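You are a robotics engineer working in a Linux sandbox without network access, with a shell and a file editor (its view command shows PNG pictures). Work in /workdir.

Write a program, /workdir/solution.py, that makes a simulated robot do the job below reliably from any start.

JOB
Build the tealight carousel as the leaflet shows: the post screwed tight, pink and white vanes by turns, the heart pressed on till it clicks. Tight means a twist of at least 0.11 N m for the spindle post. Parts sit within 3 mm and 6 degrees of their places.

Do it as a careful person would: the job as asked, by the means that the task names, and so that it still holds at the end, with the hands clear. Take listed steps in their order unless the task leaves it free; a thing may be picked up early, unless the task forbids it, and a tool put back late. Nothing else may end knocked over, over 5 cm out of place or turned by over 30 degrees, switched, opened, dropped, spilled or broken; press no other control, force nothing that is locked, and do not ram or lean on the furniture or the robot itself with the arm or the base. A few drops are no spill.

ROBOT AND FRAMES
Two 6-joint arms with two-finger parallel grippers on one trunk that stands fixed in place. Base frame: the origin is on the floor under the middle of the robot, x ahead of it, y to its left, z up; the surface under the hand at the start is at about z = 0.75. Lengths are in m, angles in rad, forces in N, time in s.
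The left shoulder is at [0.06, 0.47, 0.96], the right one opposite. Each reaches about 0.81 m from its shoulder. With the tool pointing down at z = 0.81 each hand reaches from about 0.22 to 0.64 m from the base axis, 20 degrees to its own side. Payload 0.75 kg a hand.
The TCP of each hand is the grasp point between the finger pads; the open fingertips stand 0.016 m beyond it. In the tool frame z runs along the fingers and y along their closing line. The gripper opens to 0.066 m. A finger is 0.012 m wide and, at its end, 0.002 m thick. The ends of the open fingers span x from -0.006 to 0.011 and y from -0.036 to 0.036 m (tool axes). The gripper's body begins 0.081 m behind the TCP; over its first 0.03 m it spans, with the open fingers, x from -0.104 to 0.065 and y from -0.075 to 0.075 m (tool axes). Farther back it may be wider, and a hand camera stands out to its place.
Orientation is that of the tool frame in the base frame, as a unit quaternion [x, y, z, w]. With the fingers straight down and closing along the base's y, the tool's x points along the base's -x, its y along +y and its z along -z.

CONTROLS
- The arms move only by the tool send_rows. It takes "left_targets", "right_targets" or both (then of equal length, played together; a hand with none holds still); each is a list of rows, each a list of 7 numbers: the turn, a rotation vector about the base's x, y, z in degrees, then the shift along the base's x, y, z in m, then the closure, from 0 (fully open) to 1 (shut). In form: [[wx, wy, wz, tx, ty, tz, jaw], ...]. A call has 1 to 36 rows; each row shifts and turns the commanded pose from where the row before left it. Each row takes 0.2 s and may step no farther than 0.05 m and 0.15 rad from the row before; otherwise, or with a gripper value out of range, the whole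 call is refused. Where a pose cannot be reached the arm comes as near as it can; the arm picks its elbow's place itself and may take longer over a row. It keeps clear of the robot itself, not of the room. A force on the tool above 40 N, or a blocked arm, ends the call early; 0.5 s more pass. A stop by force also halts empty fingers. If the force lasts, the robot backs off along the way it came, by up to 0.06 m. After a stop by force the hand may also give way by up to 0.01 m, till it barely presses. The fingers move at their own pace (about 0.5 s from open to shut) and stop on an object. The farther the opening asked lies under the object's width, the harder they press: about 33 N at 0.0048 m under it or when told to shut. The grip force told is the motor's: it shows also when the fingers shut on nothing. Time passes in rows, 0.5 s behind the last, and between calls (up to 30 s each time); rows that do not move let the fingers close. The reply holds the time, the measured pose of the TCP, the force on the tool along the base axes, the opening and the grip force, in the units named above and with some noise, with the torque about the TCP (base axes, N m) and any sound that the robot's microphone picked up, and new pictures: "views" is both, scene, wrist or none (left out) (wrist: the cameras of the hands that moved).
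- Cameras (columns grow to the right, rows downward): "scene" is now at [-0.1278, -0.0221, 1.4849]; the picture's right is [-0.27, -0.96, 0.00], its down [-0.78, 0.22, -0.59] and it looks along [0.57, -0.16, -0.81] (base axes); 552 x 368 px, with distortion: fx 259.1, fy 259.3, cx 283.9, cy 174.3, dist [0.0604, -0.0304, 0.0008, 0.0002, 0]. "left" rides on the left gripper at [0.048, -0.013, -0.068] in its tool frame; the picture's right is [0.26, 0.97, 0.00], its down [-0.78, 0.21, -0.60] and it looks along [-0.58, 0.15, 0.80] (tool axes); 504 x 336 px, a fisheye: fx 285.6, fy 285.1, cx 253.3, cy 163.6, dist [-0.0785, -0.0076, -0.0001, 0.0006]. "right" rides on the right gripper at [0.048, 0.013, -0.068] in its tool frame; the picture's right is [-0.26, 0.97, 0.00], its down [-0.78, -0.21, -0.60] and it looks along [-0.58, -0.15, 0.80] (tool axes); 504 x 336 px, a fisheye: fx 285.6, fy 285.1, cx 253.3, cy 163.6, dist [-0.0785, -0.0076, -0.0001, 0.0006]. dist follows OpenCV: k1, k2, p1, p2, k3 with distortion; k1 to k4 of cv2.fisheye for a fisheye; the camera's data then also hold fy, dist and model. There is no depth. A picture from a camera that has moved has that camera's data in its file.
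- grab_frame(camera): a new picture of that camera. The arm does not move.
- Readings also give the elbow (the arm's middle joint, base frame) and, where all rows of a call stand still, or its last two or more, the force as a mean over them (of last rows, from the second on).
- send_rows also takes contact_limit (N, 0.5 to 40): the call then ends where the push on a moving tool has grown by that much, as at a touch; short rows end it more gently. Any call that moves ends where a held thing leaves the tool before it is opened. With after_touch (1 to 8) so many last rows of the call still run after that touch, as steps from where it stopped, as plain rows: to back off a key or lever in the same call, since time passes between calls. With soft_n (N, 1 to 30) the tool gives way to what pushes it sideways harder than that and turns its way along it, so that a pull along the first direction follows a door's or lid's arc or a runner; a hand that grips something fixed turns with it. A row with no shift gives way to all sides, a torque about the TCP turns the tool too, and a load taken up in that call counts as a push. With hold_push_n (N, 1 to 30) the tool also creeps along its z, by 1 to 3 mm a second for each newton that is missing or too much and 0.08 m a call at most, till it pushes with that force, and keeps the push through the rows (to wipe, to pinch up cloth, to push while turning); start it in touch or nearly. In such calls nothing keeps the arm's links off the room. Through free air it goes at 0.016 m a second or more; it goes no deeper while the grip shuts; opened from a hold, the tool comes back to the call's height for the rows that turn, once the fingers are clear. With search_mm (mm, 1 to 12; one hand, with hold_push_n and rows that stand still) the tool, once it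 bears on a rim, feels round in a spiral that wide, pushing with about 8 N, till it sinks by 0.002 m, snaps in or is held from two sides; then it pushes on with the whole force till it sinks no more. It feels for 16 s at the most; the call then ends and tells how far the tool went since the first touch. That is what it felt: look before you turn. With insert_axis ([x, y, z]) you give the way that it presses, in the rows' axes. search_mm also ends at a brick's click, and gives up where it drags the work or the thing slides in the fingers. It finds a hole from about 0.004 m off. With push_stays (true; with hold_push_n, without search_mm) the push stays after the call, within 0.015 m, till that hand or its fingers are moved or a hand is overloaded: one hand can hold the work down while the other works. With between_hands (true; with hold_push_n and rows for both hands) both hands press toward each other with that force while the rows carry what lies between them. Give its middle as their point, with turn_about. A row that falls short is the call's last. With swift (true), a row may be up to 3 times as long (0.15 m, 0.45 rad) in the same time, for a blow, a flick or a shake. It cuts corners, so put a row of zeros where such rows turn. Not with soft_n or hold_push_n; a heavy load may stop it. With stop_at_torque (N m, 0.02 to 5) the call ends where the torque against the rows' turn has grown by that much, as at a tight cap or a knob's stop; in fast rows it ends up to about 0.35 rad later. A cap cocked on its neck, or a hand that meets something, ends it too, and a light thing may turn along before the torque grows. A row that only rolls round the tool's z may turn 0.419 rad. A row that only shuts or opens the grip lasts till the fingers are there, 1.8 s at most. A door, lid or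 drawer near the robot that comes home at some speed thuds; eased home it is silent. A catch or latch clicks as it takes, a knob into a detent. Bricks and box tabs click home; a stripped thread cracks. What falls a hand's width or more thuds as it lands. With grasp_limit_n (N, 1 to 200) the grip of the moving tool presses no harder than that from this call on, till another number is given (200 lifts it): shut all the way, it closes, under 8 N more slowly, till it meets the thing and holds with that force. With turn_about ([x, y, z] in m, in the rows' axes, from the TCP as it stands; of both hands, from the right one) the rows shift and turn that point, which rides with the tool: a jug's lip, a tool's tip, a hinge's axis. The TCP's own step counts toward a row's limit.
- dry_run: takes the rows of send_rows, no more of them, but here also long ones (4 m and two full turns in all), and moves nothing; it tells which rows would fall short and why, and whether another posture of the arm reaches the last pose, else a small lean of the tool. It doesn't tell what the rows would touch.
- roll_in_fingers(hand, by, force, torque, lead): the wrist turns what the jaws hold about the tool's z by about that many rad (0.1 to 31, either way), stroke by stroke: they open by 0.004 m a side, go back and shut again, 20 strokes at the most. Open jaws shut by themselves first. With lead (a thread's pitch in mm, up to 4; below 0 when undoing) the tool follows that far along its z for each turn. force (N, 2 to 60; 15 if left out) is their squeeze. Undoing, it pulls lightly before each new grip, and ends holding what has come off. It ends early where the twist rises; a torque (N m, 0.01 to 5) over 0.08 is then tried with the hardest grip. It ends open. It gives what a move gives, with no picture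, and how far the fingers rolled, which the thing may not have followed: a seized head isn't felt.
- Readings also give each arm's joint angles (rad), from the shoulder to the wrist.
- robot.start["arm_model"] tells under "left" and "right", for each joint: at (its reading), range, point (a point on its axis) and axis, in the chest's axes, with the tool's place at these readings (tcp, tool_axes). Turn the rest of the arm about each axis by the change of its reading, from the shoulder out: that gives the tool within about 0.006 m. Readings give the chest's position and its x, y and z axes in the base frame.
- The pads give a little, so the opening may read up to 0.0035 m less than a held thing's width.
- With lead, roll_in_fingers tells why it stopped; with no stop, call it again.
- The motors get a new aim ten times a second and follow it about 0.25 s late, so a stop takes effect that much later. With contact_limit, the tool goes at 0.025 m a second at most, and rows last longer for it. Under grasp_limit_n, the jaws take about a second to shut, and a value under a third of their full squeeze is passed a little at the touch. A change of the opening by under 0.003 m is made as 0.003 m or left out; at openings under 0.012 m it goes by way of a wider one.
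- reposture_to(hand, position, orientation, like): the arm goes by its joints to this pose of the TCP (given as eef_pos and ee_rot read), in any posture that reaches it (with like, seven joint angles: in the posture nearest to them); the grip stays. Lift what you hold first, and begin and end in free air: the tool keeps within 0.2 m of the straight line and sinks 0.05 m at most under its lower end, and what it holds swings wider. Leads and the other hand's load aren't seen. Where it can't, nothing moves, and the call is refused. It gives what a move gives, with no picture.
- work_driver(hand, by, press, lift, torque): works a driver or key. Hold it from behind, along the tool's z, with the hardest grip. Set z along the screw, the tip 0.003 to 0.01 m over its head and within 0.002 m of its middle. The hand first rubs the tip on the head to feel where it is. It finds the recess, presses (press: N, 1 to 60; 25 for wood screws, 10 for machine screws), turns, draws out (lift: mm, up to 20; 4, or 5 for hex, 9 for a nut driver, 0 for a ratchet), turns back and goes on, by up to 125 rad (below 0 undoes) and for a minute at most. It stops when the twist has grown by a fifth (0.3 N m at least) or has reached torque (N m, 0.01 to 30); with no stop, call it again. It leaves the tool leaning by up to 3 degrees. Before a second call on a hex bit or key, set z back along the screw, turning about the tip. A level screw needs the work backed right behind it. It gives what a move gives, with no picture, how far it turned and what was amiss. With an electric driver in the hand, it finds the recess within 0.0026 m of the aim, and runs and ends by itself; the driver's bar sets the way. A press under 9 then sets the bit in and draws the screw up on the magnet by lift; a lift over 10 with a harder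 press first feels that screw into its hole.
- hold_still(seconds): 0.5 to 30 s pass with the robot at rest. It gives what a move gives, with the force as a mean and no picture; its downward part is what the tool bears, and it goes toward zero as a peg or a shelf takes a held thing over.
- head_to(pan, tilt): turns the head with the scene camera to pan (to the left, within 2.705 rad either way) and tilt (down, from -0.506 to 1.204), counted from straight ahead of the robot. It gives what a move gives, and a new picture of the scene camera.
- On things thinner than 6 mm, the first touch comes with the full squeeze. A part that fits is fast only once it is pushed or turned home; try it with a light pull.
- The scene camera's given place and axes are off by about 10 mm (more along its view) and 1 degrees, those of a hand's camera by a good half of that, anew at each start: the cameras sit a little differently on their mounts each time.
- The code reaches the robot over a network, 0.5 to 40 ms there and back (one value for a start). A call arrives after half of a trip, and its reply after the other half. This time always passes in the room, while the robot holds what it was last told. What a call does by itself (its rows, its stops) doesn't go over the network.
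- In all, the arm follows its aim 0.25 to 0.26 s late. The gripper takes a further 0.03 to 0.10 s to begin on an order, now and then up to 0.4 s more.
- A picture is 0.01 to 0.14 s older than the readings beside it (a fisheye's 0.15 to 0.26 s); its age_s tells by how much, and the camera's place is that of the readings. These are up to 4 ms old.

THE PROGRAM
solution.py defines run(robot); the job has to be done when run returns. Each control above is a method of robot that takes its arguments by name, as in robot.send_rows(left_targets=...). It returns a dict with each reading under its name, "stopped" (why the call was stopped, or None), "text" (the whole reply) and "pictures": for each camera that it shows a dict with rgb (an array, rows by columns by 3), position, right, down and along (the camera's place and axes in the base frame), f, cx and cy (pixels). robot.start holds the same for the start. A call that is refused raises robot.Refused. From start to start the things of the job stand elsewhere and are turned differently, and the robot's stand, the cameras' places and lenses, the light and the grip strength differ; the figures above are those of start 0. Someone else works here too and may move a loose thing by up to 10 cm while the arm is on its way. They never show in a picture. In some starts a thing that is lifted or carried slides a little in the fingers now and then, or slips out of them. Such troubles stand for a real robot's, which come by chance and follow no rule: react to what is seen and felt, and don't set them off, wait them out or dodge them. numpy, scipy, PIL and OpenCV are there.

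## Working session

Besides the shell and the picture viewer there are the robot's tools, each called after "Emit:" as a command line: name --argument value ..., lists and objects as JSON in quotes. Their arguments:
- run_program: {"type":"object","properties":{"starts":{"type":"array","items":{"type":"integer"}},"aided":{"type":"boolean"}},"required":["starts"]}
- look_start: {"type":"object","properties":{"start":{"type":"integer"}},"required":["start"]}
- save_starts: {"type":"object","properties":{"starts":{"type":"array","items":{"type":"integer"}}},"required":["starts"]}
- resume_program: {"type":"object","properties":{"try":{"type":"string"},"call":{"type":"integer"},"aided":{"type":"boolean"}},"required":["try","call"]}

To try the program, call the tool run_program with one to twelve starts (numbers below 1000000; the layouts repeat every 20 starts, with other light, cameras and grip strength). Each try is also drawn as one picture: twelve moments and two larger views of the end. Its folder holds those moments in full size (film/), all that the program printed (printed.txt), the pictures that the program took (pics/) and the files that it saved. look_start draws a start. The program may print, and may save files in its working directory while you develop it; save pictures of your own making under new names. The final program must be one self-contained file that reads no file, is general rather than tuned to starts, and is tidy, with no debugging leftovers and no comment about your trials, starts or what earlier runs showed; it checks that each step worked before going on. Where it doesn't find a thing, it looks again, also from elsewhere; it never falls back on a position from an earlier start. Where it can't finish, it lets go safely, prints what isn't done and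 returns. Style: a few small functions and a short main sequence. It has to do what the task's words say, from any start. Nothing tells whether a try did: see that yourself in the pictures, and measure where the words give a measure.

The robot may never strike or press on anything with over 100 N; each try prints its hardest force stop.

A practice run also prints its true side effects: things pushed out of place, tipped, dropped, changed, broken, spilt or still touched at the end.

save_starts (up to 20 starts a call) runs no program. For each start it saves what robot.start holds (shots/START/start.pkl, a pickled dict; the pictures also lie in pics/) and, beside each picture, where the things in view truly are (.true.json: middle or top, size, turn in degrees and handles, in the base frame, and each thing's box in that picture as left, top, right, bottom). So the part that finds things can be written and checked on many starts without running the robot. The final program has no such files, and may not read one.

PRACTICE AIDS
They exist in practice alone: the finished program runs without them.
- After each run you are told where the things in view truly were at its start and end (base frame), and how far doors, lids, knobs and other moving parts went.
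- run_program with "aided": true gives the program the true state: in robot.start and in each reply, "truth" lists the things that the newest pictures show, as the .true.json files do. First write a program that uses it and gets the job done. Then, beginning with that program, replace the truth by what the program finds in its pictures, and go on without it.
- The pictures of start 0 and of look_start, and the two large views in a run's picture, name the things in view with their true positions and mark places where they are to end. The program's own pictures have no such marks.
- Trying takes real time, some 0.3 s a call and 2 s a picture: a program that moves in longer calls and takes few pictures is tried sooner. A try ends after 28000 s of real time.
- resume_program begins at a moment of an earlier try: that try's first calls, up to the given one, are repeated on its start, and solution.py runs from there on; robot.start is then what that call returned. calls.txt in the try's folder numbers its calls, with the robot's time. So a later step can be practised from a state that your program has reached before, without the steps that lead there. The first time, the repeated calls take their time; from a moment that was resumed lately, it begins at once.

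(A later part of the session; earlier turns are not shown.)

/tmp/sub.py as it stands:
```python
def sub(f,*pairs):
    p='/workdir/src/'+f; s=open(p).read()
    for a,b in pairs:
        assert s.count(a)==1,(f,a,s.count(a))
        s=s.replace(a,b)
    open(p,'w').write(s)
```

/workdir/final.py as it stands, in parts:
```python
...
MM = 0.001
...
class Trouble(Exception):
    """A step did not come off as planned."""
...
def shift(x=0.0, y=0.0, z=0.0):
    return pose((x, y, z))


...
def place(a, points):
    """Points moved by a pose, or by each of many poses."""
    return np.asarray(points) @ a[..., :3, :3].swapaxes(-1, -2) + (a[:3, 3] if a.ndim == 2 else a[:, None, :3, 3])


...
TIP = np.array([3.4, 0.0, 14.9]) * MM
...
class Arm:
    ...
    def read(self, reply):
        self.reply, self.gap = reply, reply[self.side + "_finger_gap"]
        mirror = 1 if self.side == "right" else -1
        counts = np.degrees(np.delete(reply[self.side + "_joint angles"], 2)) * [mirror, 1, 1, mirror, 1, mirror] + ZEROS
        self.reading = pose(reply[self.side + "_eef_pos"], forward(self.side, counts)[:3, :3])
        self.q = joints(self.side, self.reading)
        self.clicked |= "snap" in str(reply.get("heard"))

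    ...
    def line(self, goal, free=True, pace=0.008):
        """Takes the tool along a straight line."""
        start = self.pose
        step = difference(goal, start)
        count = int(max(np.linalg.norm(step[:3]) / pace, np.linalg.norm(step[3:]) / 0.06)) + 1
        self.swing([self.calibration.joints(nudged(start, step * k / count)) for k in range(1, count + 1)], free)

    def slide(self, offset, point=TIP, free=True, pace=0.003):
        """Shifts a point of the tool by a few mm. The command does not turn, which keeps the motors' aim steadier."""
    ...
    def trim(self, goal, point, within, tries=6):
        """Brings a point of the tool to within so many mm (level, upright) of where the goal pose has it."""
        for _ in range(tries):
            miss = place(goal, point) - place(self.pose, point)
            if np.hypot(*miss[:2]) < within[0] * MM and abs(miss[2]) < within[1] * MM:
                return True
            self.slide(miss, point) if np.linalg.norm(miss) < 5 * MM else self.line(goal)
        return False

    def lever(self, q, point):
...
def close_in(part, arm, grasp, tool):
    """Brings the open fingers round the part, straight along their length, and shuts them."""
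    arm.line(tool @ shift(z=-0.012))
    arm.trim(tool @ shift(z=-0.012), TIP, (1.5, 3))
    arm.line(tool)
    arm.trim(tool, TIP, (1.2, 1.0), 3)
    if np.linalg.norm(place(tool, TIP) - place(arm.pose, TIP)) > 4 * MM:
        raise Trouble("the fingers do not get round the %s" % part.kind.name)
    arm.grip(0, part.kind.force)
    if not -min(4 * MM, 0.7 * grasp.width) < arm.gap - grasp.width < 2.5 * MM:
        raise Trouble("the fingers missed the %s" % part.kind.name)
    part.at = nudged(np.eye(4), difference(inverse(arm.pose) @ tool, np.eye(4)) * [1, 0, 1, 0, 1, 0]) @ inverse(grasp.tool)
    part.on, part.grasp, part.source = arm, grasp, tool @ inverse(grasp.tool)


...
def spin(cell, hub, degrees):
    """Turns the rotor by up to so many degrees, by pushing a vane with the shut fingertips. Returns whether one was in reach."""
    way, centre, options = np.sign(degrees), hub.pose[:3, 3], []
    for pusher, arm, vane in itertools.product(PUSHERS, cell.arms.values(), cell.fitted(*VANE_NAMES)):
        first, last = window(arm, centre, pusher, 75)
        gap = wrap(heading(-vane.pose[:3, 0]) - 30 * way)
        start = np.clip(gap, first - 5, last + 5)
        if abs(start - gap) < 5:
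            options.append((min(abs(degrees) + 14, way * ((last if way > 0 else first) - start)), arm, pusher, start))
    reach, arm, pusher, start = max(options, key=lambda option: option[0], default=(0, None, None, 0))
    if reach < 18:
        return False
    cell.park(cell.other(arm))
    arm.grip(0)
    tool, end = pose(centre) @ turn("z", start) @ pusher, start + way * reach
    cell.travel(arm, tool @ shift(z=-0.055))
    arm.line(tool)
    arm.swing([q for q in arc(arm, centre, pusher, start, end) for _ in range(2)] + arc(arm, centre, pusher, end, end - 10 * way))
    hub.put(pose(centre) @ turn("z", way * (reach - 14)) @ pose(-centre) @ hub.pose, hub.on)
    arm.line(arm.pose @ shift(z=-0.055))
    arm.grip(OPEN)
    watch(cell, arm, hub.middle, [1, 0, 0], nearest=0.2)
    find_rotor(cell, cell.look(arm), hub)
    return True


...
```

```bash
cd /workdir; export OMP_NUM_THREADS=1; python - <<'E'
exec(open('/tmp/sub.py').read())
sub('i_steps.py',("start = np.clip(gap, first - 5, last + 5)","start = np.clip(gap, first, last)"))
sub('h_skills.py',('''    arm.line(tool @ shift(z=-0.012))
    arm.trim(tool @ shift(z=-0.012), TIP, (1.5, 3))
    arm.line(tool)
    arm.trim(tool, TIP, (1.2, 1.0), 3)
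    if np.linalg.norm(place(tool, TIP) - place(arm.pose, TIP)) > 4 * MM:
        raise Trouble("the fingers do not get round the %s" % part.kind.name)
''','''    for stage, within, tries in ((tool @ shift(z=-0.012), (1.5, 3), 6), (tool, (1.2, 1.0), 3)):
        arm.line(stage)
        arm.trim(stage, TIP, within, tries)
        if np.linalg.norm(place(stage, TIP) - place(arm.pose, TIP)) > (3 + within[1]) * MM:
            raise Trouble("the fingers do not get round the %s" % part.kind.name)
'''))
sub('d_arm.py',('''of where the goal pose has it."""''','''of where the goal pose has it, unless it is blocked."""'''),
('''                return True
            self.slide(miss, point)''','''                return True
            if np.linalg.norm(self.reply[self.side + "_ft_force"]) > 25:
                break
            self.slide(miss, point)'''))
E
grep -n "def trim" -A13 src/d_arm.py | awk '{print length($0), $0}'; python dev/build.py; diff final.py /tmp/solution_047.py; awk 'length>130' final.py; cat dev/dry.py | head -40
```

```text
53 255:    def trim(self, goal, point, within, tries=6):
135 256-        """Brings a point of the tool to within so many mm (level, upright) of where the goal pose has it, unless it is blocked."""
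34 257-        for _ in range(tries):
67 258-            miss = place(goal, point) - place(self.pose, point)
101 259-            note("      trim", miss * 1000, np.array(self.reply[self.side + "_ft_force"]))  # dev
90 260-            if np.hypot(*miss[:2]) < within[0] * MM and abs(miss[2]) < within[1] * MM:
31 261-                return True
76 262-            if np.linalg.norm(self.reply[self.side + "_ft_force"]) > 25:
25 263-                break
93 264-            self.slide(miss, point) if np.linalg.norm(miss) < 5 * MM else self.line(goal)
24 265-        return False
4 266-
34 267-    def lever(self, q, point):
79 268-        """How far each joint moves a point of the tool for each degree."""
undefined []
unused []
1836 lines; longest 131
678c678
<         """Brings a point of the tool to within so many mm (level, upright) of where the goal pose has it, unless it is blocked."""
---
>         """Brings a point of the tool to within so many mm (level, upright) of where the goal pose has it."""
683,684d682
<             if np.linalg.norm(self.reply[self.side + "_ft_force"]) > 25:
<                 break
1231,1235c1229,1234
<     for stage, within, tries in ((tool @ shift(z=-0.012), (1.5, 3), 6), (tool, (1.2, 1.0), 3)):
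<         arm.line(stage)
<         arm.trim(stage, TIP, within, tries)
<         if np.linalg.norm(place(stage, TIP) - place(arm.pose, TIP)) > (3 + within[1]) * MM:
<             raise Trouble("the fingers do not get round the %s" % part.kind.name)
---
>     arm.line(tool @ shift(z=-0.012))
>     arm.trim(tool @ shift(z=-0.012), TIP, (1.5, 3))
>     arm.line(tool)
>     arm.trim(tool, TIP, (1.2, 1.0), 3)
>     if np.linalg.norm(place(tool, TIP) - place(arm.pose, TIP)) > 4 * MM:
>         raise Trouble("the fingers do not get round the %s" % part.kind.name)
1639c1638
<         start = np.clip(gap, first, last)
---
>         start = np.clip(gap, first - 5, last + 5)
        """Brings a point of the tool to within so many mm (level, upright) of where the goal pose has it, unless it is blocked."""
"""offline dry run of the whole sequence: real planning and routes, perfect perception and motion. args: layout:seed (seed 0 = as it was)"""
exec(open('/workdir/dev/wrap.py').read())
import sys,inspect
CK=dict([(0, '035_start60/ck_41'), (1, '035_start61/ck_41'), (2, '035_start62/ck_41'), (3, '035_start63/ck_41'), (4, '035_start64/ck_41'), (5,'035_start65/ck_41'),(6, '042_start86/ck_41'), (7, '042_start87/ck_41'), (8, '042_start88/ck_44'), (9, '042_start89/ck_41'), (10, '042_start90/ck_41'), (11, '042_start91/ck_41'), (12, '042_start92/ck_41'), (13, '042_start93/ck_41'), (14, '042_start94/ck_41'), (15, '042_start95/ck_41'), (16, '042_start96/ck_41'), (17, '042_start97/ck_41'), (18, '035_start58/ck_41'), (19, '035_start59/ck_41')])
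CK[5]='035_start65/ck_81'
OUT=[]; S=type('S',(),dict(cell=None,part=None,width=0,near={},carries=0))
def note(*a):
    if a[0]=='clear away': OUT.append('[%s]'%a[1][:2])
    if a[0]=='drag': OUT.append('drag-%s@%d,%d'%(a[1][:2],*a[3][:2]))
    if a[0]=='TROUBLE':
        fr=[x.split(' in ')[-1].strip() for x in a[2].split('|') if 'line' in x and ' in ' in x and 'File' in x]
        OUT.append('!%s(%s)'%(str(a[1])[:40],'>'.join(fr[-3:])))
checkpoint=lambda *a:0; truth=lambda *a:0; show=lambda *a:0
_print=print
def print(*a,**k): pass
def swing(self,path,free=True,rest=True):
    who=[f.function for f in inspect.stack(0)[1:5]]
    if who[0] not in('visit',):
        cell=S.cell; other=cell.other(self)
        for q in path[::2]+[path[-1]]:
            tool=self.calibration.tool(q); ign=[S.part]+([p for p in cell.parts if p.fitted and 'vane' in p.kind.name] if 'spin' in who else [])
            for p in cell.parts:
                if p in ign or p.held: continue
                c=min(clearance(*l,p.shape,p.pose,MM) for l in self.limbs(tool,self.gap))
                c2=min([clearance(x.shape,tool@x.at,p.shape,p.pose,MM) for x in cell.parts if x.on is self and (not p.fitted and p is not cell.plinth or 'vane' in p.kind.name)],default=1)
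                for cc,w in ((c,'hand'),(c2,'load')):
                    if cc<-0.7*MM: key='%s:%s/%s-%s'%(S.part.kind.name[:6],who[1] if who[0]=='line' else who[0],w,p.kind.name[:6]); S.near[key]=min(S.near.get(key,0),round(cc*1000))
            c=min(clearance(*l,*m,MM) for l in self.limbs(tool,self.gap) for m in other.limbs(other.pose,other.gap))
            if c<0: key='%s:%s/arms'%(S.part.kind.name[:6],who[1]); S.near[key]=min(S.near.get(key,0),round(c*1000))
    self.q=path[-1]
Arm.swing=swing
def goto(self,tool): self.q=self.calibration.joints(tool)
Arm.trim=lambda self,goal,point,within,tries=6:(goto(self,pose(place(goal,point)-place(self.pose,point))@self.pose),True)[1]
Arm.slide=lambda self,offset,point=TIP,free=True,pace=0:goto(self,pose(offset+MM*UP)@self.pose)
def grip(self,gap,force=200): self.gap=min(gap,OPEN) or S.width; self.reply={self.side+k:v for k,v in (('_gripper_force',min(force,30)),('_ft_force',[0,0,0]),('_mean force',0))}
Arm.grip=grip; Arm.relax=lambda self:0
Cell.look=lambda self,*arms:[]
def sight(*a,**k): return True
def measure(cell,arm,part,base,goal): return difference(part.pose,base.pose@goal)
_take_hold=take_hold
```

```bash
cd /workdir; export OMP_NUM_THREADS=1; python - <<'E'
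exec(open('/tmp/sub.py').read())
sub('d_arm.py',('of where the goal pose has it, unless it is blocked."""','of where the goal pose has it, unless blocked."""'))
E
python dev/build.py; cp final.py solution.py; cp solution.py /tmp/solution_049.py; rm -rf /tmp/src_049; cp -r src /tmp/src_049; grep -n "open(\|exec(\|# dev\|pickle" solution.py; python -c "import solution"; (timeout 400 python dev/dry.py 14:0 2>&1 | tail -5 | cut -c1-400)
```

```text
undefined []
unused []
1836 lines; longest 130
14:0 ok 21 39s [po] 
```

Emit:
run_program --starts '[133,134,135,136,137,138,139,140,141,142,143,144]'

```text
start 133: the program ran to its end; ended at 2351 s after 1102 calls; force stops 0; side effects: none; picture: runs/049_start133/film.png
truly, at the start (base frame, m): pink tealight middle [0.34, 0.119, 0.767], turned -4.0 degrees; pink tealight middle [0.376, 0.036, 0.77], turned -68.0 degrees; pink tealight middle [0.334, -0.059, 0.766], turned -124.0 degrees; pink tealight middle [0.337, -0.198, 0.767], turned 155.0 degrees; rotor hub middle [0.598, -0.374, 0.768], turned -53.0 degrees; pink vane middle [0.506, -0.185, 0.78], turned 0.0 degrees; white vane middle [0.493, 0.129, 0.766], turned 4.0 degrees; pink vane middle [0.409, 0.197, 0.77], turned -164.0 degrees; white vane middle [0.409, -0.225, 0.77], turned 105.0 degrees; pink vane middle [0.417, -0.332, 0.77], turned 115.0 degrees; white vane middle [0.561, 0.259, 0.77], turned -91.0 degrees; spindle post middle [0.63, 0.135, 0.828], turned -90.0 degrees; heart finial middle [0.577, -0.28, 0.767], turned -13.0 degrees; carousel kit board middle [0.52, -0.015, 0.764], turned -90.0 degrees; carousel plinth middle [0.54, -0.015, 0.775], turned -90.0 degrees
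truly, at the end (base frame, m): pink tealight middle [0.579, -0.053, 0.786], turned -82.0 degrees; pink tealight middle [0.503, -0.053, 0.786], turned -71.0 degrees; pink tealight middle [0.503, 0.023, 0.786], turned -63.0 degrees; pink tealight middle [0.58, 0.022, 0.786], turned 149.0 degrees; rotor hub middle [0.541, -0.015, 0.887], turned -156.0 degrees; pink vane middle [0.547, 0.042, 0.897], turned 84.0 degrees; white vane middle [0.535, -0.072, 0.895], turned -96.0 degrees; pink vane middle [0.587, -0.049, 0.896], turned -36.0 degrees; white vane middle [0.593, 0.008, 0.897], turned 24.0 degrees; pink vane middle [0.489, -0.038, 0.895], turned -156.0 degrees; white vane middle [0.495, 0.019, 0.896], turned 144.0 degrees; spindle post middle [0.541, -0.015, 0.849], turned -107.0 degrees; heart finial middle [0.541, -0.015, 0.923], turned 87.0 degrees
Trouble with the hub on the spindle: the hub is not where it should be
Trouble with the hub on the spindle: the hub has not stayed where it was put
The carousel is built.

start 134: the program ran to its end; ended at 2214 s after 993 calls; force stops 0; side effects: none; picture: runs/049_start134/film.png
truly, at the start (base frame, m): pink tealight middle [0.35, 0.12, 0.77], turned -90.0 degrees; pink tealight middle [0.29, 0.08, 0.767], turned -172.0 degrees; pink tealight middle [0.292, -0.074, 0.768], turned 50.0 degrees; pink tealight middle [0.381, -0.145, 0.77], turned 83.0 degrees; rotor hub middle [0.636, -0.33, 0.768], turned -70.0 degrees; pink vane middle [0.479, -0.131, 0.77], turned 1.0 degrees; white vane middle [0.515, 0.137, 0.77], turned 73.0 degrees; pink vane middle [0.456, 0.217, 0.78], turned 0.0 degrees; white vane middle [0.507, -0.249, 0.766], turned -24.0 degrees; pink vane middle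 [0.477, -0.337, 0.766], turned 93.0 degrees; white vane middle [0.554, 0.295, 0.77], turned -23.0 degrees; spindle post middle [0.58, 0.135, 0.828], turned -90.0 degrees; heart finial middle [0.624, -0.156, 0.767], turned -35.0 degrees; carousel kit board middle [0.47, -0.015, 0.764], turned -90.0 degrees; carousel plinth middle [0.49, -0.015, 0.775], turned -90.0 degrees
truly, at the end (base frame, m): pink tealight middle [0.452, 0.024, 0.786], turned -55.0 degrees; pink tealight middle [0.452, -0.052, 0.786], turned 116.0 degrees; pink tealight middle [0.529, -0.053, 0.786], turned -69.0 degrees; pink tealight middle [0.528, 0.023, 0.786], turned 97.0 degrees; rotor hub middle [0.49, -0.015, 0.887], turned 158.0 degrees; pink vane middle [0.535, 0.02, 0.897], turned 38.0 degrees; white vane middle [0.542, -0.039, 0.898], turned -27.0 degrees; pink vane middle [0.498, -0.071, 0.896], turned -82.0 degrees; white vane middle [0.445, -0.05, 0.895], turned -142.0 degrees; pink vane middle [0.437, 0.007, 0.895], turned 158.0 degrees; white vane middle [0.483, 0.042, 0.896], turned 98.0 degrees; spindle post middle [0.491, -0.014, 0.849], turned -94.0 degrees; heart finial middle [0.491, -0.014, 0.923], turned 91.0 degrees
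Trouble with a tealight in its ring: the tealight is not where it should be
Trouble with room round the plinth: the fingers do not get round the white vane
The carousel is built.

start 135: the program ran to its end; ended at 2009 s after 937 calls; force stops 0; side effects: none; picture: runs/049_start135/film.png
truly, at the start (base frame, m): pink tealight middle [0.4, 0.17, 0.77], turned -90.0 degrees; pink tealight middle [0.381, 0.068, 0.77], turned 126.0 degrees; pink tealight middle [0.398, -0.04, 0.77], turned 174.0 degrees; pink tealight middle [0.336, -0.086, 0.766], turned -18.0 degrees; rotor hub middle [0.63, -0.115, 0.768], turned -90.0 degrees; pink vane middle [0.506, -0.135, 0.78], turned 0.0 degrees; white vane middle [0.506, 0.205, 0.78], turned 0.0 degrees; pink vane middle [0.506, 0.267, 0.78], turned 0.0 degrees; white vane middle [0.506, -0.197, 0.78], turned 0.0 degrees; pink vane middle [0.551, -0.272, 0.77], turned 55.0 degrees; white vane middle [0.591, 0.346, 0.77], turned -119.0 degrees; spindle post middle [0.63, 0.185, 0.828], turned -90.0 degrees; heart finial middle [0.396, -0.148, 0.767], turned -60.0 degrees; carousel kit board middle [0.52, 0.035, 0.764], turned -90.0 degrees; carousel plinth middle [0.54, 0.035, 0.775], turned -90.0 degrees
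truly, at the end (base frame, m): pink tealight middle [0.503, -0.002, 0.786], turned 37.0 degrees; pink tealight middle [0.578, 0.074, 0.786], turned -137.0 degrees; pink tealight middle [0.502, 0.074, 0.786], turned -176.0 degrees; rotor hub middle [0.54, 0.036, 0.887], turned -37.0 degrees; pink vane middle [0.547, 0.093, 0.896], turned 83.0 degrees; white vane middle [0.592, 0.059, 0.897], turned 23.0 degrees; pink vane middle [0.487, 0.015, 0.895], turned -157.0 degrees; white vane middle [0.495, 0.071, 0.895], turned 143.0 degrees; pink vane middle [0.585, 0.002, 0.897], turned -37.0 degrees; white vane middle [0.533, -0.02, 0.896], turned -97.0 degrees; spindle post middle [0.54, 0.036, 0.849], turned -115.0 degrees; heart finial middle [0.54, 0.036, 0.923], turned 92.0 degrees
The carousel is built.

start 136: the program ran to its end; ended at 2184 s after 974 calls; force stops 0; side effects: none; picture: runs/049_start136/film.png
truly, at the start (base frame, m): pink tealight middle [0.323, 0.235, 0.77], turned -117.0 degrees; pink tealight middle [0.32, 0.162, 0.77], turned -49.0 degrees; pink tealight middle [0.324, 0.012, 0.77], turned 56.0 degrees; pink tealight middle [0.291, -0.066, 0.768], turned -62.0 degrees; rotor hub middle [0.62, -0.245, 0.768], turned -134.0 degrees; pink vane middle [0.456, -0.085, 0.78], turned 0.0 degrees; white vane middle [0.456, 0.255, 0.78], turned 0.0 degrees; pink vane middle [0.456, 0.317, 0.78], turned 0.0 degrees; white vane middle [0.456, -0.147, 0.78], turned 0.0 degrees; pink vane middle [0.363, -0.18, 0.77], turned 87.0 degrees; white vane middle [0.54, 0.391, 0.77], turned 108.0 degrees; spindle post middle [0.58, 0.235, 0.828], turned -90.0 degrees; heart finial middle [0.603, 0.121, 0.767], turned 30.0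 degrees; carousel kit board middle [0.47, 0.085, 0.764], turned -90.0 degrees; carousel plinth middle [0.49, 0.085, 0.775], turned -90.0 degrees
truly, at the end (base frame, m): pink tealight middle [0.453, 0.047, 0.786], turned -79.0 degrees; pink tealight middle [0.452, 0.123, 0.786], turned -42.0 degrees; pink tealight middle [0.529, 0.122, 0.786], turned 79.0 degrees; pink tealight middle [0.528, 0.046, 0.786], turned 24.0 degrees; rotor hub middle [0.49, 0.085, 0.887], turned -100.0 degrees; pink vane middle [0.5, 0.141, 0.896], turned 80.0 degrees; white vane middle [0.544, 0.104, 0.897], turned 20.0 degrees; pink vane middle [0.436, 0.066, 0.895], turned -160.0 degrees; white vane middle [0.447, 0.122, 0.895], turned 140.0 degrees; pink vane middle [0.534, 0.048, 0.897], turned -40.0 degrees; white vane middle [0.48, 0.029, 0.896], turned -100.0 degrees; spindle post middle [0.49, 0.085, 0.849], turned -98.0 degrees; heart finial middle [0.49, 0.085, 0.923], turned 84.0 degrees
The carousel is built.

start 137: the program ran to its end; ended at 2168 s after 973 calls; force stops 0; side effects: none; picture: runs/049_start137/film.png
truly, at the start (base frame, m): pink tealight middle [0.359, 0.185, 0.77], turned 73.0 degrees; pink tealight middle [0.35, 0.13, 0.77], turned -90.0 degrees; pink tealight middle [0.302, 0.029, 0.77], turned 5.0 degrees; pink tealight middle [0.293, -0.032, 0.768], turned 71.0 degrees; rotor hub middle [0.572, -0.094, 0.768], turned -87.0 degrees; pink vane middle [0.456, -0.085, 0.78], turned 0.0 degrees; white vane middle [0.456, 0.242, 0.775], turned 142.0 degrees; pink vane middle [0.5, 0.317, 0.77], turned 175.0 degrees; white vane middle [0.427, -0.141, 0.776], turned 175.0 degrees; pink vane middle [0.456, -0.209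, 0.78], turned 0.0 degrees; white vane middle [0.437, 0.456, 0.761], turned 98.0 degrees; spindle post middle [0.58, 0.235, 0.828], turned -90.0 degrees; heart finial middle [0.613, 0.113, 0.767], turned 114.0 degrees; carousel plinth middle [0.49, 0.085, 0.775], turned -90.0 degrees; carousel kit board middle [0.47, 0.085, 0.764], turned -90.0 degrees
truly, at the end (base frame, m): pink tealight middle [0.452, 0.124, 0.786], turned 73.0 degrees; pink tealight middle [0.528, 0.123, 0.786], turned -71.0 degrees; pink tealight middle [0.452, 0.047, 0.786], turned 28.0 degrees; pink tealight middle [0.528, 0.047, 0.786], turned 155.0 degrees; rotor hub middle [0.49, 0.085, 0.887], turned 53.0 degrees; pink vane middle [0.524, 0.131, 0.896], turned 53.0 degrees; white vane middle [0.546, 0.076, 0.898], turned -10.0 degrees; pink vane middle [0.512, 0.033, 0.897], turned -67.0 degrees; white vane middle [0.455, 0.04, 0.896], turned -127.0 degrees; pink vane middle [0.433, 0.092, 0.895], turned 173.0 degrees; white vane middle [0.468, 0.138, 0.896], turned 113.0 degrees; spindle post middle [0.49, 0.085, 0.849], turned -124.0 degrees; heart finial middle [0.49, 0.085, 0.923], turned 88.0 degrees
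Trouble with the heart pressed on: the heart is not where it should be
The carousel is built.

start 138: the program ran to its end; ended at 2001 s after 902 calls; force stops 0; side effects: none; picture: runs/049_start138/film.png
truly, at the start (base frame, m): pink tealight middle [0.289, 0.137, 0.767], turned 178.0 degrees; pink tealight middle [0.347, 0.048, 0.77], turned -91.0 degrees; pink tealight middle [0.366, -0.097, 0.77], turned -129.0 degrees; pink tealight middle [0.287, -0.17, 0.767], turned -12.0 degrees; rotor hub middle [0.329, -0.267, 0.768], turned -5.0 degrees; pink vane middle [0.456, -0.185, 0.78], turned 0.0 degrees; white vane middle [0.483, 0.13, 0.77], turned -159.0 degrees; pink vane middle [0.456, 0.217, 0.78], turned 0.0 degrees; white vane middle [0.456, -0.247, 0.78], turned 0.0 degrees; pink vane middle [0.528, -0.351, 0.766], turned -95.0 degrees; white vane middle [0.433, 0.359, 0.761], turned -40.0 degrees; spindle post middle [0.58, 0.135, 0.828], turned -90.0 degrees; heart finial middle [0.516, -0.126, 0.767], turned 148.0 degrees; carousel plinth middle [0.49, -0.015, 0.775], turned -90.0 degrees; carousel kit board middle [0.47, -0.015, 0.764], turned -90.0 degrees
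truly, at the end (base frame, m): pink tealight middle [0.529, 0.023, 0.786], turned 112.0 degrees; pink tealight middle [0.452, -0.053, 0.786], turned -103.0 degrees; pink tealight middle [0.453, 0.024, 0.786], turned -112.0 degrees; pink tealight middle [0.528, -0.053, 0.786], turned -132.0 degrees; rotor hub middle [0.49, -0.015, 0.887], turned 44.0 degrees; pink vane middle [0.503, -0.07, 0.896], turned -76.0 degrees; white vane middle [0.477, 0.041, 0.896], turned 104.0 degrees; pink vane middle [0.531, 0.024, 0.897], turned 44.0 degrees; white vane middle [0.449, -0.054, 0.895], turned -136.0 degrees; pink vane middle [0.435, 0.001, 0.895], turned 164.0 degrees; white vane middle [0.544, -0.032, 0.898], turned -19.0 degrees; spindle post middle [0.49, -0.015, 0.849], turned -97.0 degrees; heart finial middle [0.49, -0.015, 0.923], turned 94.0 degrees
Trouble with the heart pressed on: the heart is not where it should be
The carousel is built.

start 139: the program ran to its end; ended at 2092 s after 974 calls; force stops 0; side effects: none; picture: runs/049_start139/film.png
truly, at the start (base frame, m): pink tealight middle [0.287, 0.187, 0.767], turned -88.0 degrees; pink tealight middle [0.339, 0.092, 0.77], turned -67.0 degrees; pink tealight middle [0.35, -0.01, 0.77], turned -90.0 degrees; pink tealight middle [0.288, -0.027, 0.767], turned -4.0 degrees; rotor hub middle [0.58, -0.115, 0.768], turned -90.0 degrees; pink vane middle [0.444, -0.115, 0.77], turned -26.0 degrees; white vane middle [0.514, 0.189, 0.77], turned -25.0 degrees; pink vane middle [0.456, 0.267, 0.78], turned 0.0 degrees; white vane middle [0.456, -0.197, 0.78], turned 0.0 degrees; pink vane middle [0.395, -0.288, 0.765], turned -98.0 degrees; white vane middle [0.41, 0.368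, 0.771], turned -167.0 degrees; spindle post middle [0.58, 0.185, 0.828], turned -90.0 degrees; heart finial middle [0.316, -0.145, 0.767], turned 18.0 degrees; carousel plinth middle [0.49, 0.035, 0.775], turned -90.0 degrees; carousel kit board middle [0.47, 0.035, 0.764], turned -90.0 degrees; carousel leaflet middle [0.774, 0.108, 0.883], turned -88.0 degrees
truly, at the end (base frame, m): pink tealight middle [0.452, -0.002, 0.786], turned 24.0 degrees; pink tealight middle [0.527, -0.002, 0.786], turned -118.0 degrees; pink tealight middle [0.528, 0.074, 0.786], turned -63.0 degrees; pink tealight middle [0.453, 0.074, 0.786], turned 98.0 degrees; rotor hub middle [0.49, 0.036, 0.887], turned -97.0 degrees; pink vane middle [0.437, 0.013, 0.895], turned -157.0 degrees; white vane middle [0.483, -0.021, 0.895], turned -97.0 degrees; pink vane middle [0.496, 0.092, 0.897], turned 83.0 degrees; white vane middle [0.541, 0.059, 0.898], turned 26.0 degrees; pink vane middle [0.535, 0.001, 0.896], turned -37.0 degrees; white vane middle [0.444, 0.07, 0.896], turned 143.0 degrees; spindle post middle [0.49, 0.036, 0.849], turned -113.0 degrees; heart finial middle [0.49, 0.036, 0.923], turned 94.0 degrees
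The carousel is built.

start 140: the program ran to its end; ended at 2039 s after 919 calls; force stops 0; side effects: none; picture: runs/049_start140/film.png
truly, at the start (base frame, m): pink tealight middle [0.386, 0.081, 0.77], turned -117.0 degrees; pink tealight middle [0.346, -0.031, 0.77], turned -105.0 degrees; pink tealight middle [0.318, -0.108, 0.77], turned -34.0 degrees; pink tealight middle [0.305, -0.192, 0.77], turned 0.0 degrees; rotor hub middle [0.543, -0.379, 0.768], turned -10.0 degrees; pink vane middle [0.459, -0.179, 0.77], turned -10.0 degrees; white vane middle [0.552, 0.16, 0.77], turned 55.0 degrees; pink vane middle [0.456, 0.167, 0.78], turned 0.0 degrees; white vane middle [0.515, -0.29, 0.77], turned 7.0 degrees; pink vane middle [0.449, -0.438, 0.766], turned -162.0 degrees; white vane middle [0.501, 0.248, 0.77], turned 149.0 degrees; spindle post middle [0.58, 0.085, 0.828], turned -90.0 degrees; heart finial middle [0.378, -0.389, 0.767], turned -99.0 degrees; carousel kit board middle [0.47, -0.065, 0.764], turned -90.0 degrees; carousel plinth middle [0.49, -0.065, 0.775], turned -90.0 degrees
truly, at the end (base frame, m): pink tealight middle [0.53, -0.027, 0.786], turned -125.0 degrees; pink tealight middle [0.453, -0.025, 0.786], turned -94.0 degrees; pink tealight middle [0.453, -0.101, 0.786], turned -40.0 degrees; pink tealight middle [0.528, -0.102, 0.786], turned 23.0 degrees; rotor hub middle [0.49, -0.064, 0.887], turned -116.0 degrees; pink vane middle [0.433, -0.068, 0.895], turned -176.0 degrees; white vane middle [0.466, -0.116, 0.895], turned -116.0 degrees; pink vane middle [0.515, -0.013, 0.897], turned 64.0 degrees; white vane middle [0.547, -0.06, 0.897], turned 4.0 degrees; pink vane middle [0.522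, -0.111, 0.896], turned -56.0 degrees; white vane middle [0.458, -0.017, 0.896], turned 124.0 degrees; spindle post middle [0.491, -0.064, 0.849], turned -142.0 degrees; heart finial middle [0.491, -0.064, 0.923], turned 90.0 degrees
The carousel is built.

start 141: the program ran to its end; ended at 2124 s after 1011 calls; force stops 0; side effects: none; picture: runs/049_start141/film.png
truly, at the start (base frame, m): pink tealight middle [0.353, 0.184, 0.77], turned -138.0 degrees; pink tealight middle [0.387, 0.061, 0.77], turned -32.0 degrees; pink tealight middle [0.375, -0.016, 0.77], turned 121.0 degrees; pink tealight middle [0.335, -0.115, 0.766], turned -76.0 degrees; rotor hub middle [0.394, -0.226, 0.768], turned -92.0 degrees; pink vane middle [0.54, -0.14, 0.77], turned 167.0 degrees; white vane middle [0.508, 0.171, 0.77], turned -157.0 degrees; pink vane middle [0.539, 0.346, 0.77], turned 68.0 degrees; white vane middle [0.506, -0.197, 0.78], turned 0.0 degrees; pink vane middle [0.528, -0.288, 0.766], turned -132.0 degrees; white vane middle [0.431, 0.377, 0.77], turned -156.0 degrees; spindle post middle [0.63, 0.185, 0.828], turned -90.0 degrees; heart finial middle [0.665, -0.281, 0.767], turned 36.0 degrees; carousel kit board middle [0.52, 0.035, 0.764], turned -90.0 degrees; carousel plinth middle [0.54, 0.035, 0.775], turned -90.0 degrees
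truly, at the end (base frame, m): pink tealight middle [0.578, 0.073, 0.786], turned -41.0 degrees; pink tealight middle [0.502, -0.002, 0.786], turned -55.0 degrees; pink tealight middle [0.503, 0.073, 0.786], turned 125.0 degrees; rotor hub middle [0.54, 0.035, 0.887], turned 22.0 degrees; pink vane middle [0.585, 0.0, 0.897], turned -38.0 degrees; white vane middle [0.593, 0.057, 0.897], turned 22.0 degrees; pink vane middle [0.548, 0.092, 0.896], turned 82.0 degrees; white vane middle [0.532, -0.021, 0.896], turned -98.0 degrees; pink vane middle [0.487, 0.013, 0.896], turned -158.0 degrees; white vane middle [0.495, 0.07, 0.895], turned 142.0 degrees; spindle post middle [0.54, 0.035, 0.849], turned -104.0 degrees; heart finial middle [0.54, 0.035, 0.923], turned 88.0 degrees
The carousel is built.

start 142: the program ran to its end; ended at 2073 s after 956 calls; force stops 0; side effects: none; picture: runs/049_start142/film.png
truly, at the start (base frame, m): pink tealight middle [0.386, 0.167, 0.77], turned 127.0 degrees; pink tealight middle [0.321, 0.097, 0.77], turned 47.0 degrees; pink tealight middle [0.308, -0.006, 0.77], turned -117.0 degrees; pink tealight middle [0.334, -0.153, 0.77], turned 81.0 degrees; rotor hub middle [0.646, -0.256, 0.767], turned 55.0 degrees; pink vane middle [0.448, -0.106, 0.77], turned 151.0 degrees; white vane middle [0.478, 0.155, 0.77], turned 169.0 degrees; pink vane middle [0.417, 0.296, 0.769], turned -169.0 degrees; white vane middle [0.456, -0.197, 0.78], turned 0.0 degrees; pink vane middle [0.524, -0.292, 0.77], turned -119.0 degrees; white vane middle [0.554, 0.342, 0.77], turned -139.0 degrees; spindle post middle [0.58, 0.185, 0.828], turned -90.0 degrees; heart finial middle [0.328, -0.07, 0.767],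 turned -169.0 degrees; carousel kit board middle [0.47, 0.035, 0.764], turned -90.0 degrees; carousel plinth middle [0.49, 0.035, 0.775], turned -90.0 degrees
truly, at the end (base frame, m): pink tealight middle [0.528, 0.074, 0.786], turned -173.0 degrees; pink tealight middle [0.453, -0.001, 0.786], turned 29.0 degrees; pink tealight middle [0.452, 0.075, 0.786], turned -92.0 degrees; rotor hub middle [0.49, 0.036, 0.887], turned 97.0 degrees; pink vane middle [0.536, 0.071, 0.896], turned 37.0 degrees; white vane middle [0.483, 0.093, 0.895], turned 97.0 degrees; pink vane middle [0.437, 0.058, 0.895], turned 157.0 degrees; white vane middle [0.445, 0.002, 0.895], turned -143.0 degrees; pink vane middle [0.497, -0.02, 0.897], turned -83.0 degrees; white vane middle [0.543, 0.014, 0.897], turned -23.0 degrees; spindle post middle [0.49, 0.036, 0.849], turned -99.0 degrees; heart finial middle [0.49, 0.036, 0.923], turned 89.0 degrees
Trouble with a pink vane in the hub: the pink vane is not where it should be
The carousel is built.

start 143: the program ran to its end; ended at 2048 s after 961 calls; force stops 0; side effects: none; picture: runs/049_start143/film.png
truly, at the start (base frame, m): pink tealight middle [0.357, 0.12, 0.77], turned 18.0 degrees; pink tealight middle [0.402, 0.058, 0.77], turned 22.0 degrees; pink tealight middle [0.341, -0.093, 0.768], turned 79.0 degrees; pink tealight middle [0.351, -0.152, 0.77], turned -108.0 degrees; rotor hub middle [0.605, -0.346, 0.768], turned -105.0 degrees; pink vane middle [0.573, -0.143, 0.77], turned -33.0 degrees; white vane middle [0.552, 0.143, 0.77], turned -26.0 degrees; pink vane middle [0.513, 0.235, 0.77], turned -36.0 degrees; white vane middle [0.506, -0.247, 0.78], turned 0.0 degrees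; pink vane middle [0.488, -0.367, 0.77], turned -168.0 degrees; white vane middle [0.603, 0.29, 0.77], turned -94.0 degrees; spindle post middle [0.63, 0.135, 0.828], turned -90.0 degrees; heart finial middle [0.428, -0.183, 0.767], turned 176.0 degrees; carousel kit board middle [0.52, -0.015, 0.764], turned -90.0 degrees; carousel plinth middle [0.54, -0.015, 0.775], turned -90.0 degrees
truly, at the end (base frame, m): pink tealight middle [0.579, -0.052, 0.786], turned -14.0 degrees; pink tealight middle [0.503, -0.051, 0.786], turned 4.0 degrees; pink tealight middle [0.504, 0.024, 0.786], turned 141.0 degrees; pink tealight middle [0.58, 0.023, 0.786], turned -84.0 degrees; rotor hub middle [0.541, -0.014, 0.887], turned -144.0 degrees; pink vane middle [0.587, 0.02, 0.897], turned 36.0 degrees; white vane middle [0.535, 0.043, 0.896], turned 96.0 degrees; pink vane middle [0.547, -0.071, 0.896], turned -84.0 degrees; white vane middle [0.494, -0.047, 0.895], turned -144.0 degrees; pink vane middle [0.489, 0.009, 0.895], turned 156.0 degrees; white vane middle [0.593, -0.037, 0.897], turned -24.0 degrees; spindle post middle [0.541, -0.014, 0.849], turned -106.0 degrees; heart finial middle [0.541, -0.014, 0.923], turned 91.0 degrees
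The carousel is built.

start 144: the program ran to its end; ended at 1125 s after 477 calls; force stops 0; side effects: none; picture: runs/049_start144/film.png
truly, at the start (base frame, m): pink tealight middle [0.334, 0.235, 0.77], turned -172.0 degrees; pink tealight middle [0.333, 0.152, 0.77], turned -169.0 degrees; pink tealight middle [0.309, 0.037, 0.77], turned 23.0 degrees; pink tealight middle [0.313, -0.032, 0.77], turned -48.0 degrees; rotor hub middle [0.557, -0.218, 0.768], turned -90.0 degrees; pink vane middle [0.493, -0.062, 0.77], turned 37.0 degrees; white vane middle [0.511, 0.235, 0.77], turned -158.0 degrees; pink vane middle [0.459, 0.323, 0.775], turned 164.0 degrees; white vane middle [0.456, -0.147, 0.78], turned 0.0 degrees; pink vane middle [0.375, -0.248, 0.766], turned 55.0 degrees; white vane middle [0.573, 0.337, 0.77], turned -75.0 degrees; spindle post middle [0.58, 0.235, 0.828], turned -90.0 degrees; heart finial middle [0.353, -0.127, 0.767], turned -156.0 degrees; carousel kit board middle [0.47, 0.085, 0.764], turned -90.0 degrees; carousel plinth middle [0.49, 0.085, 0.775], turned -90.0 degrees
truly, at the end (base frame, m): pink tealight middle [0.528, 0.047, 0.786], turned -112.0 degrees; pink tealight middle [0.452, 0.047, 0.786], turned -167.0 degrees; pink tealight middle [0.451, 0.123, 0.786], turned 44.0 degrees; pink tealight middle [0.528, 0.123, 0.786], turned -5.0 degrees; rotor hub middle [0.557, -0.218, 0.768], turned -90.0 degrees; pink vane middle [0.493, -0.062, 0.77], turned 37.0 degrees; white vane middle [0.511, 0.235, 0.77], turned -158.0 degrees; pink vane middle [0.459, 0.323, 0.775], turned 164.0 degrees; white vane middle [0.456, -0.147, 0.78], turned 0.0 degrees; pink vane middle [0.375,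 -0.248, 0.766], turned 55.0 degrees; white vane middle [0.573, 0.337, 0.77], turned -75.0 degrees; spindle post middle [0.496, 0.128, 0.786], turned -174.0 degrees; heart finial middle [0.353, -0.127, 0.767], turned -156.0 degrees
Trouble with the post on its stud: the left arm was stopped in row 5 (left hand): the held thing left the tool; the commanded pose is now the measured one
Trouble with the post on its stud: no grasp takes a post to its place
Trouble with the post on its stud: no grasp takes a post to its place
Trouble with the post on its stud: no grasp takes a post to its place
Trouble with the post on its stud: no grasp takes a post to its place
Trouble with the post on its stud: no grasp takes a post to its place
Trouble with the post on its stud: no grasp takes a post to its place
Trouble with the post on its stud: no grasp takes a post to its place
Not done: the post on its stud; the post screwed tight; the hub on the spindle; room under the rotor; a pink vane in the hub; a pink vane in the hub; a pink vane in the hub; a white vane in the hub; a white vane in the hub; a white vane in the hub; the heart pressed on
```

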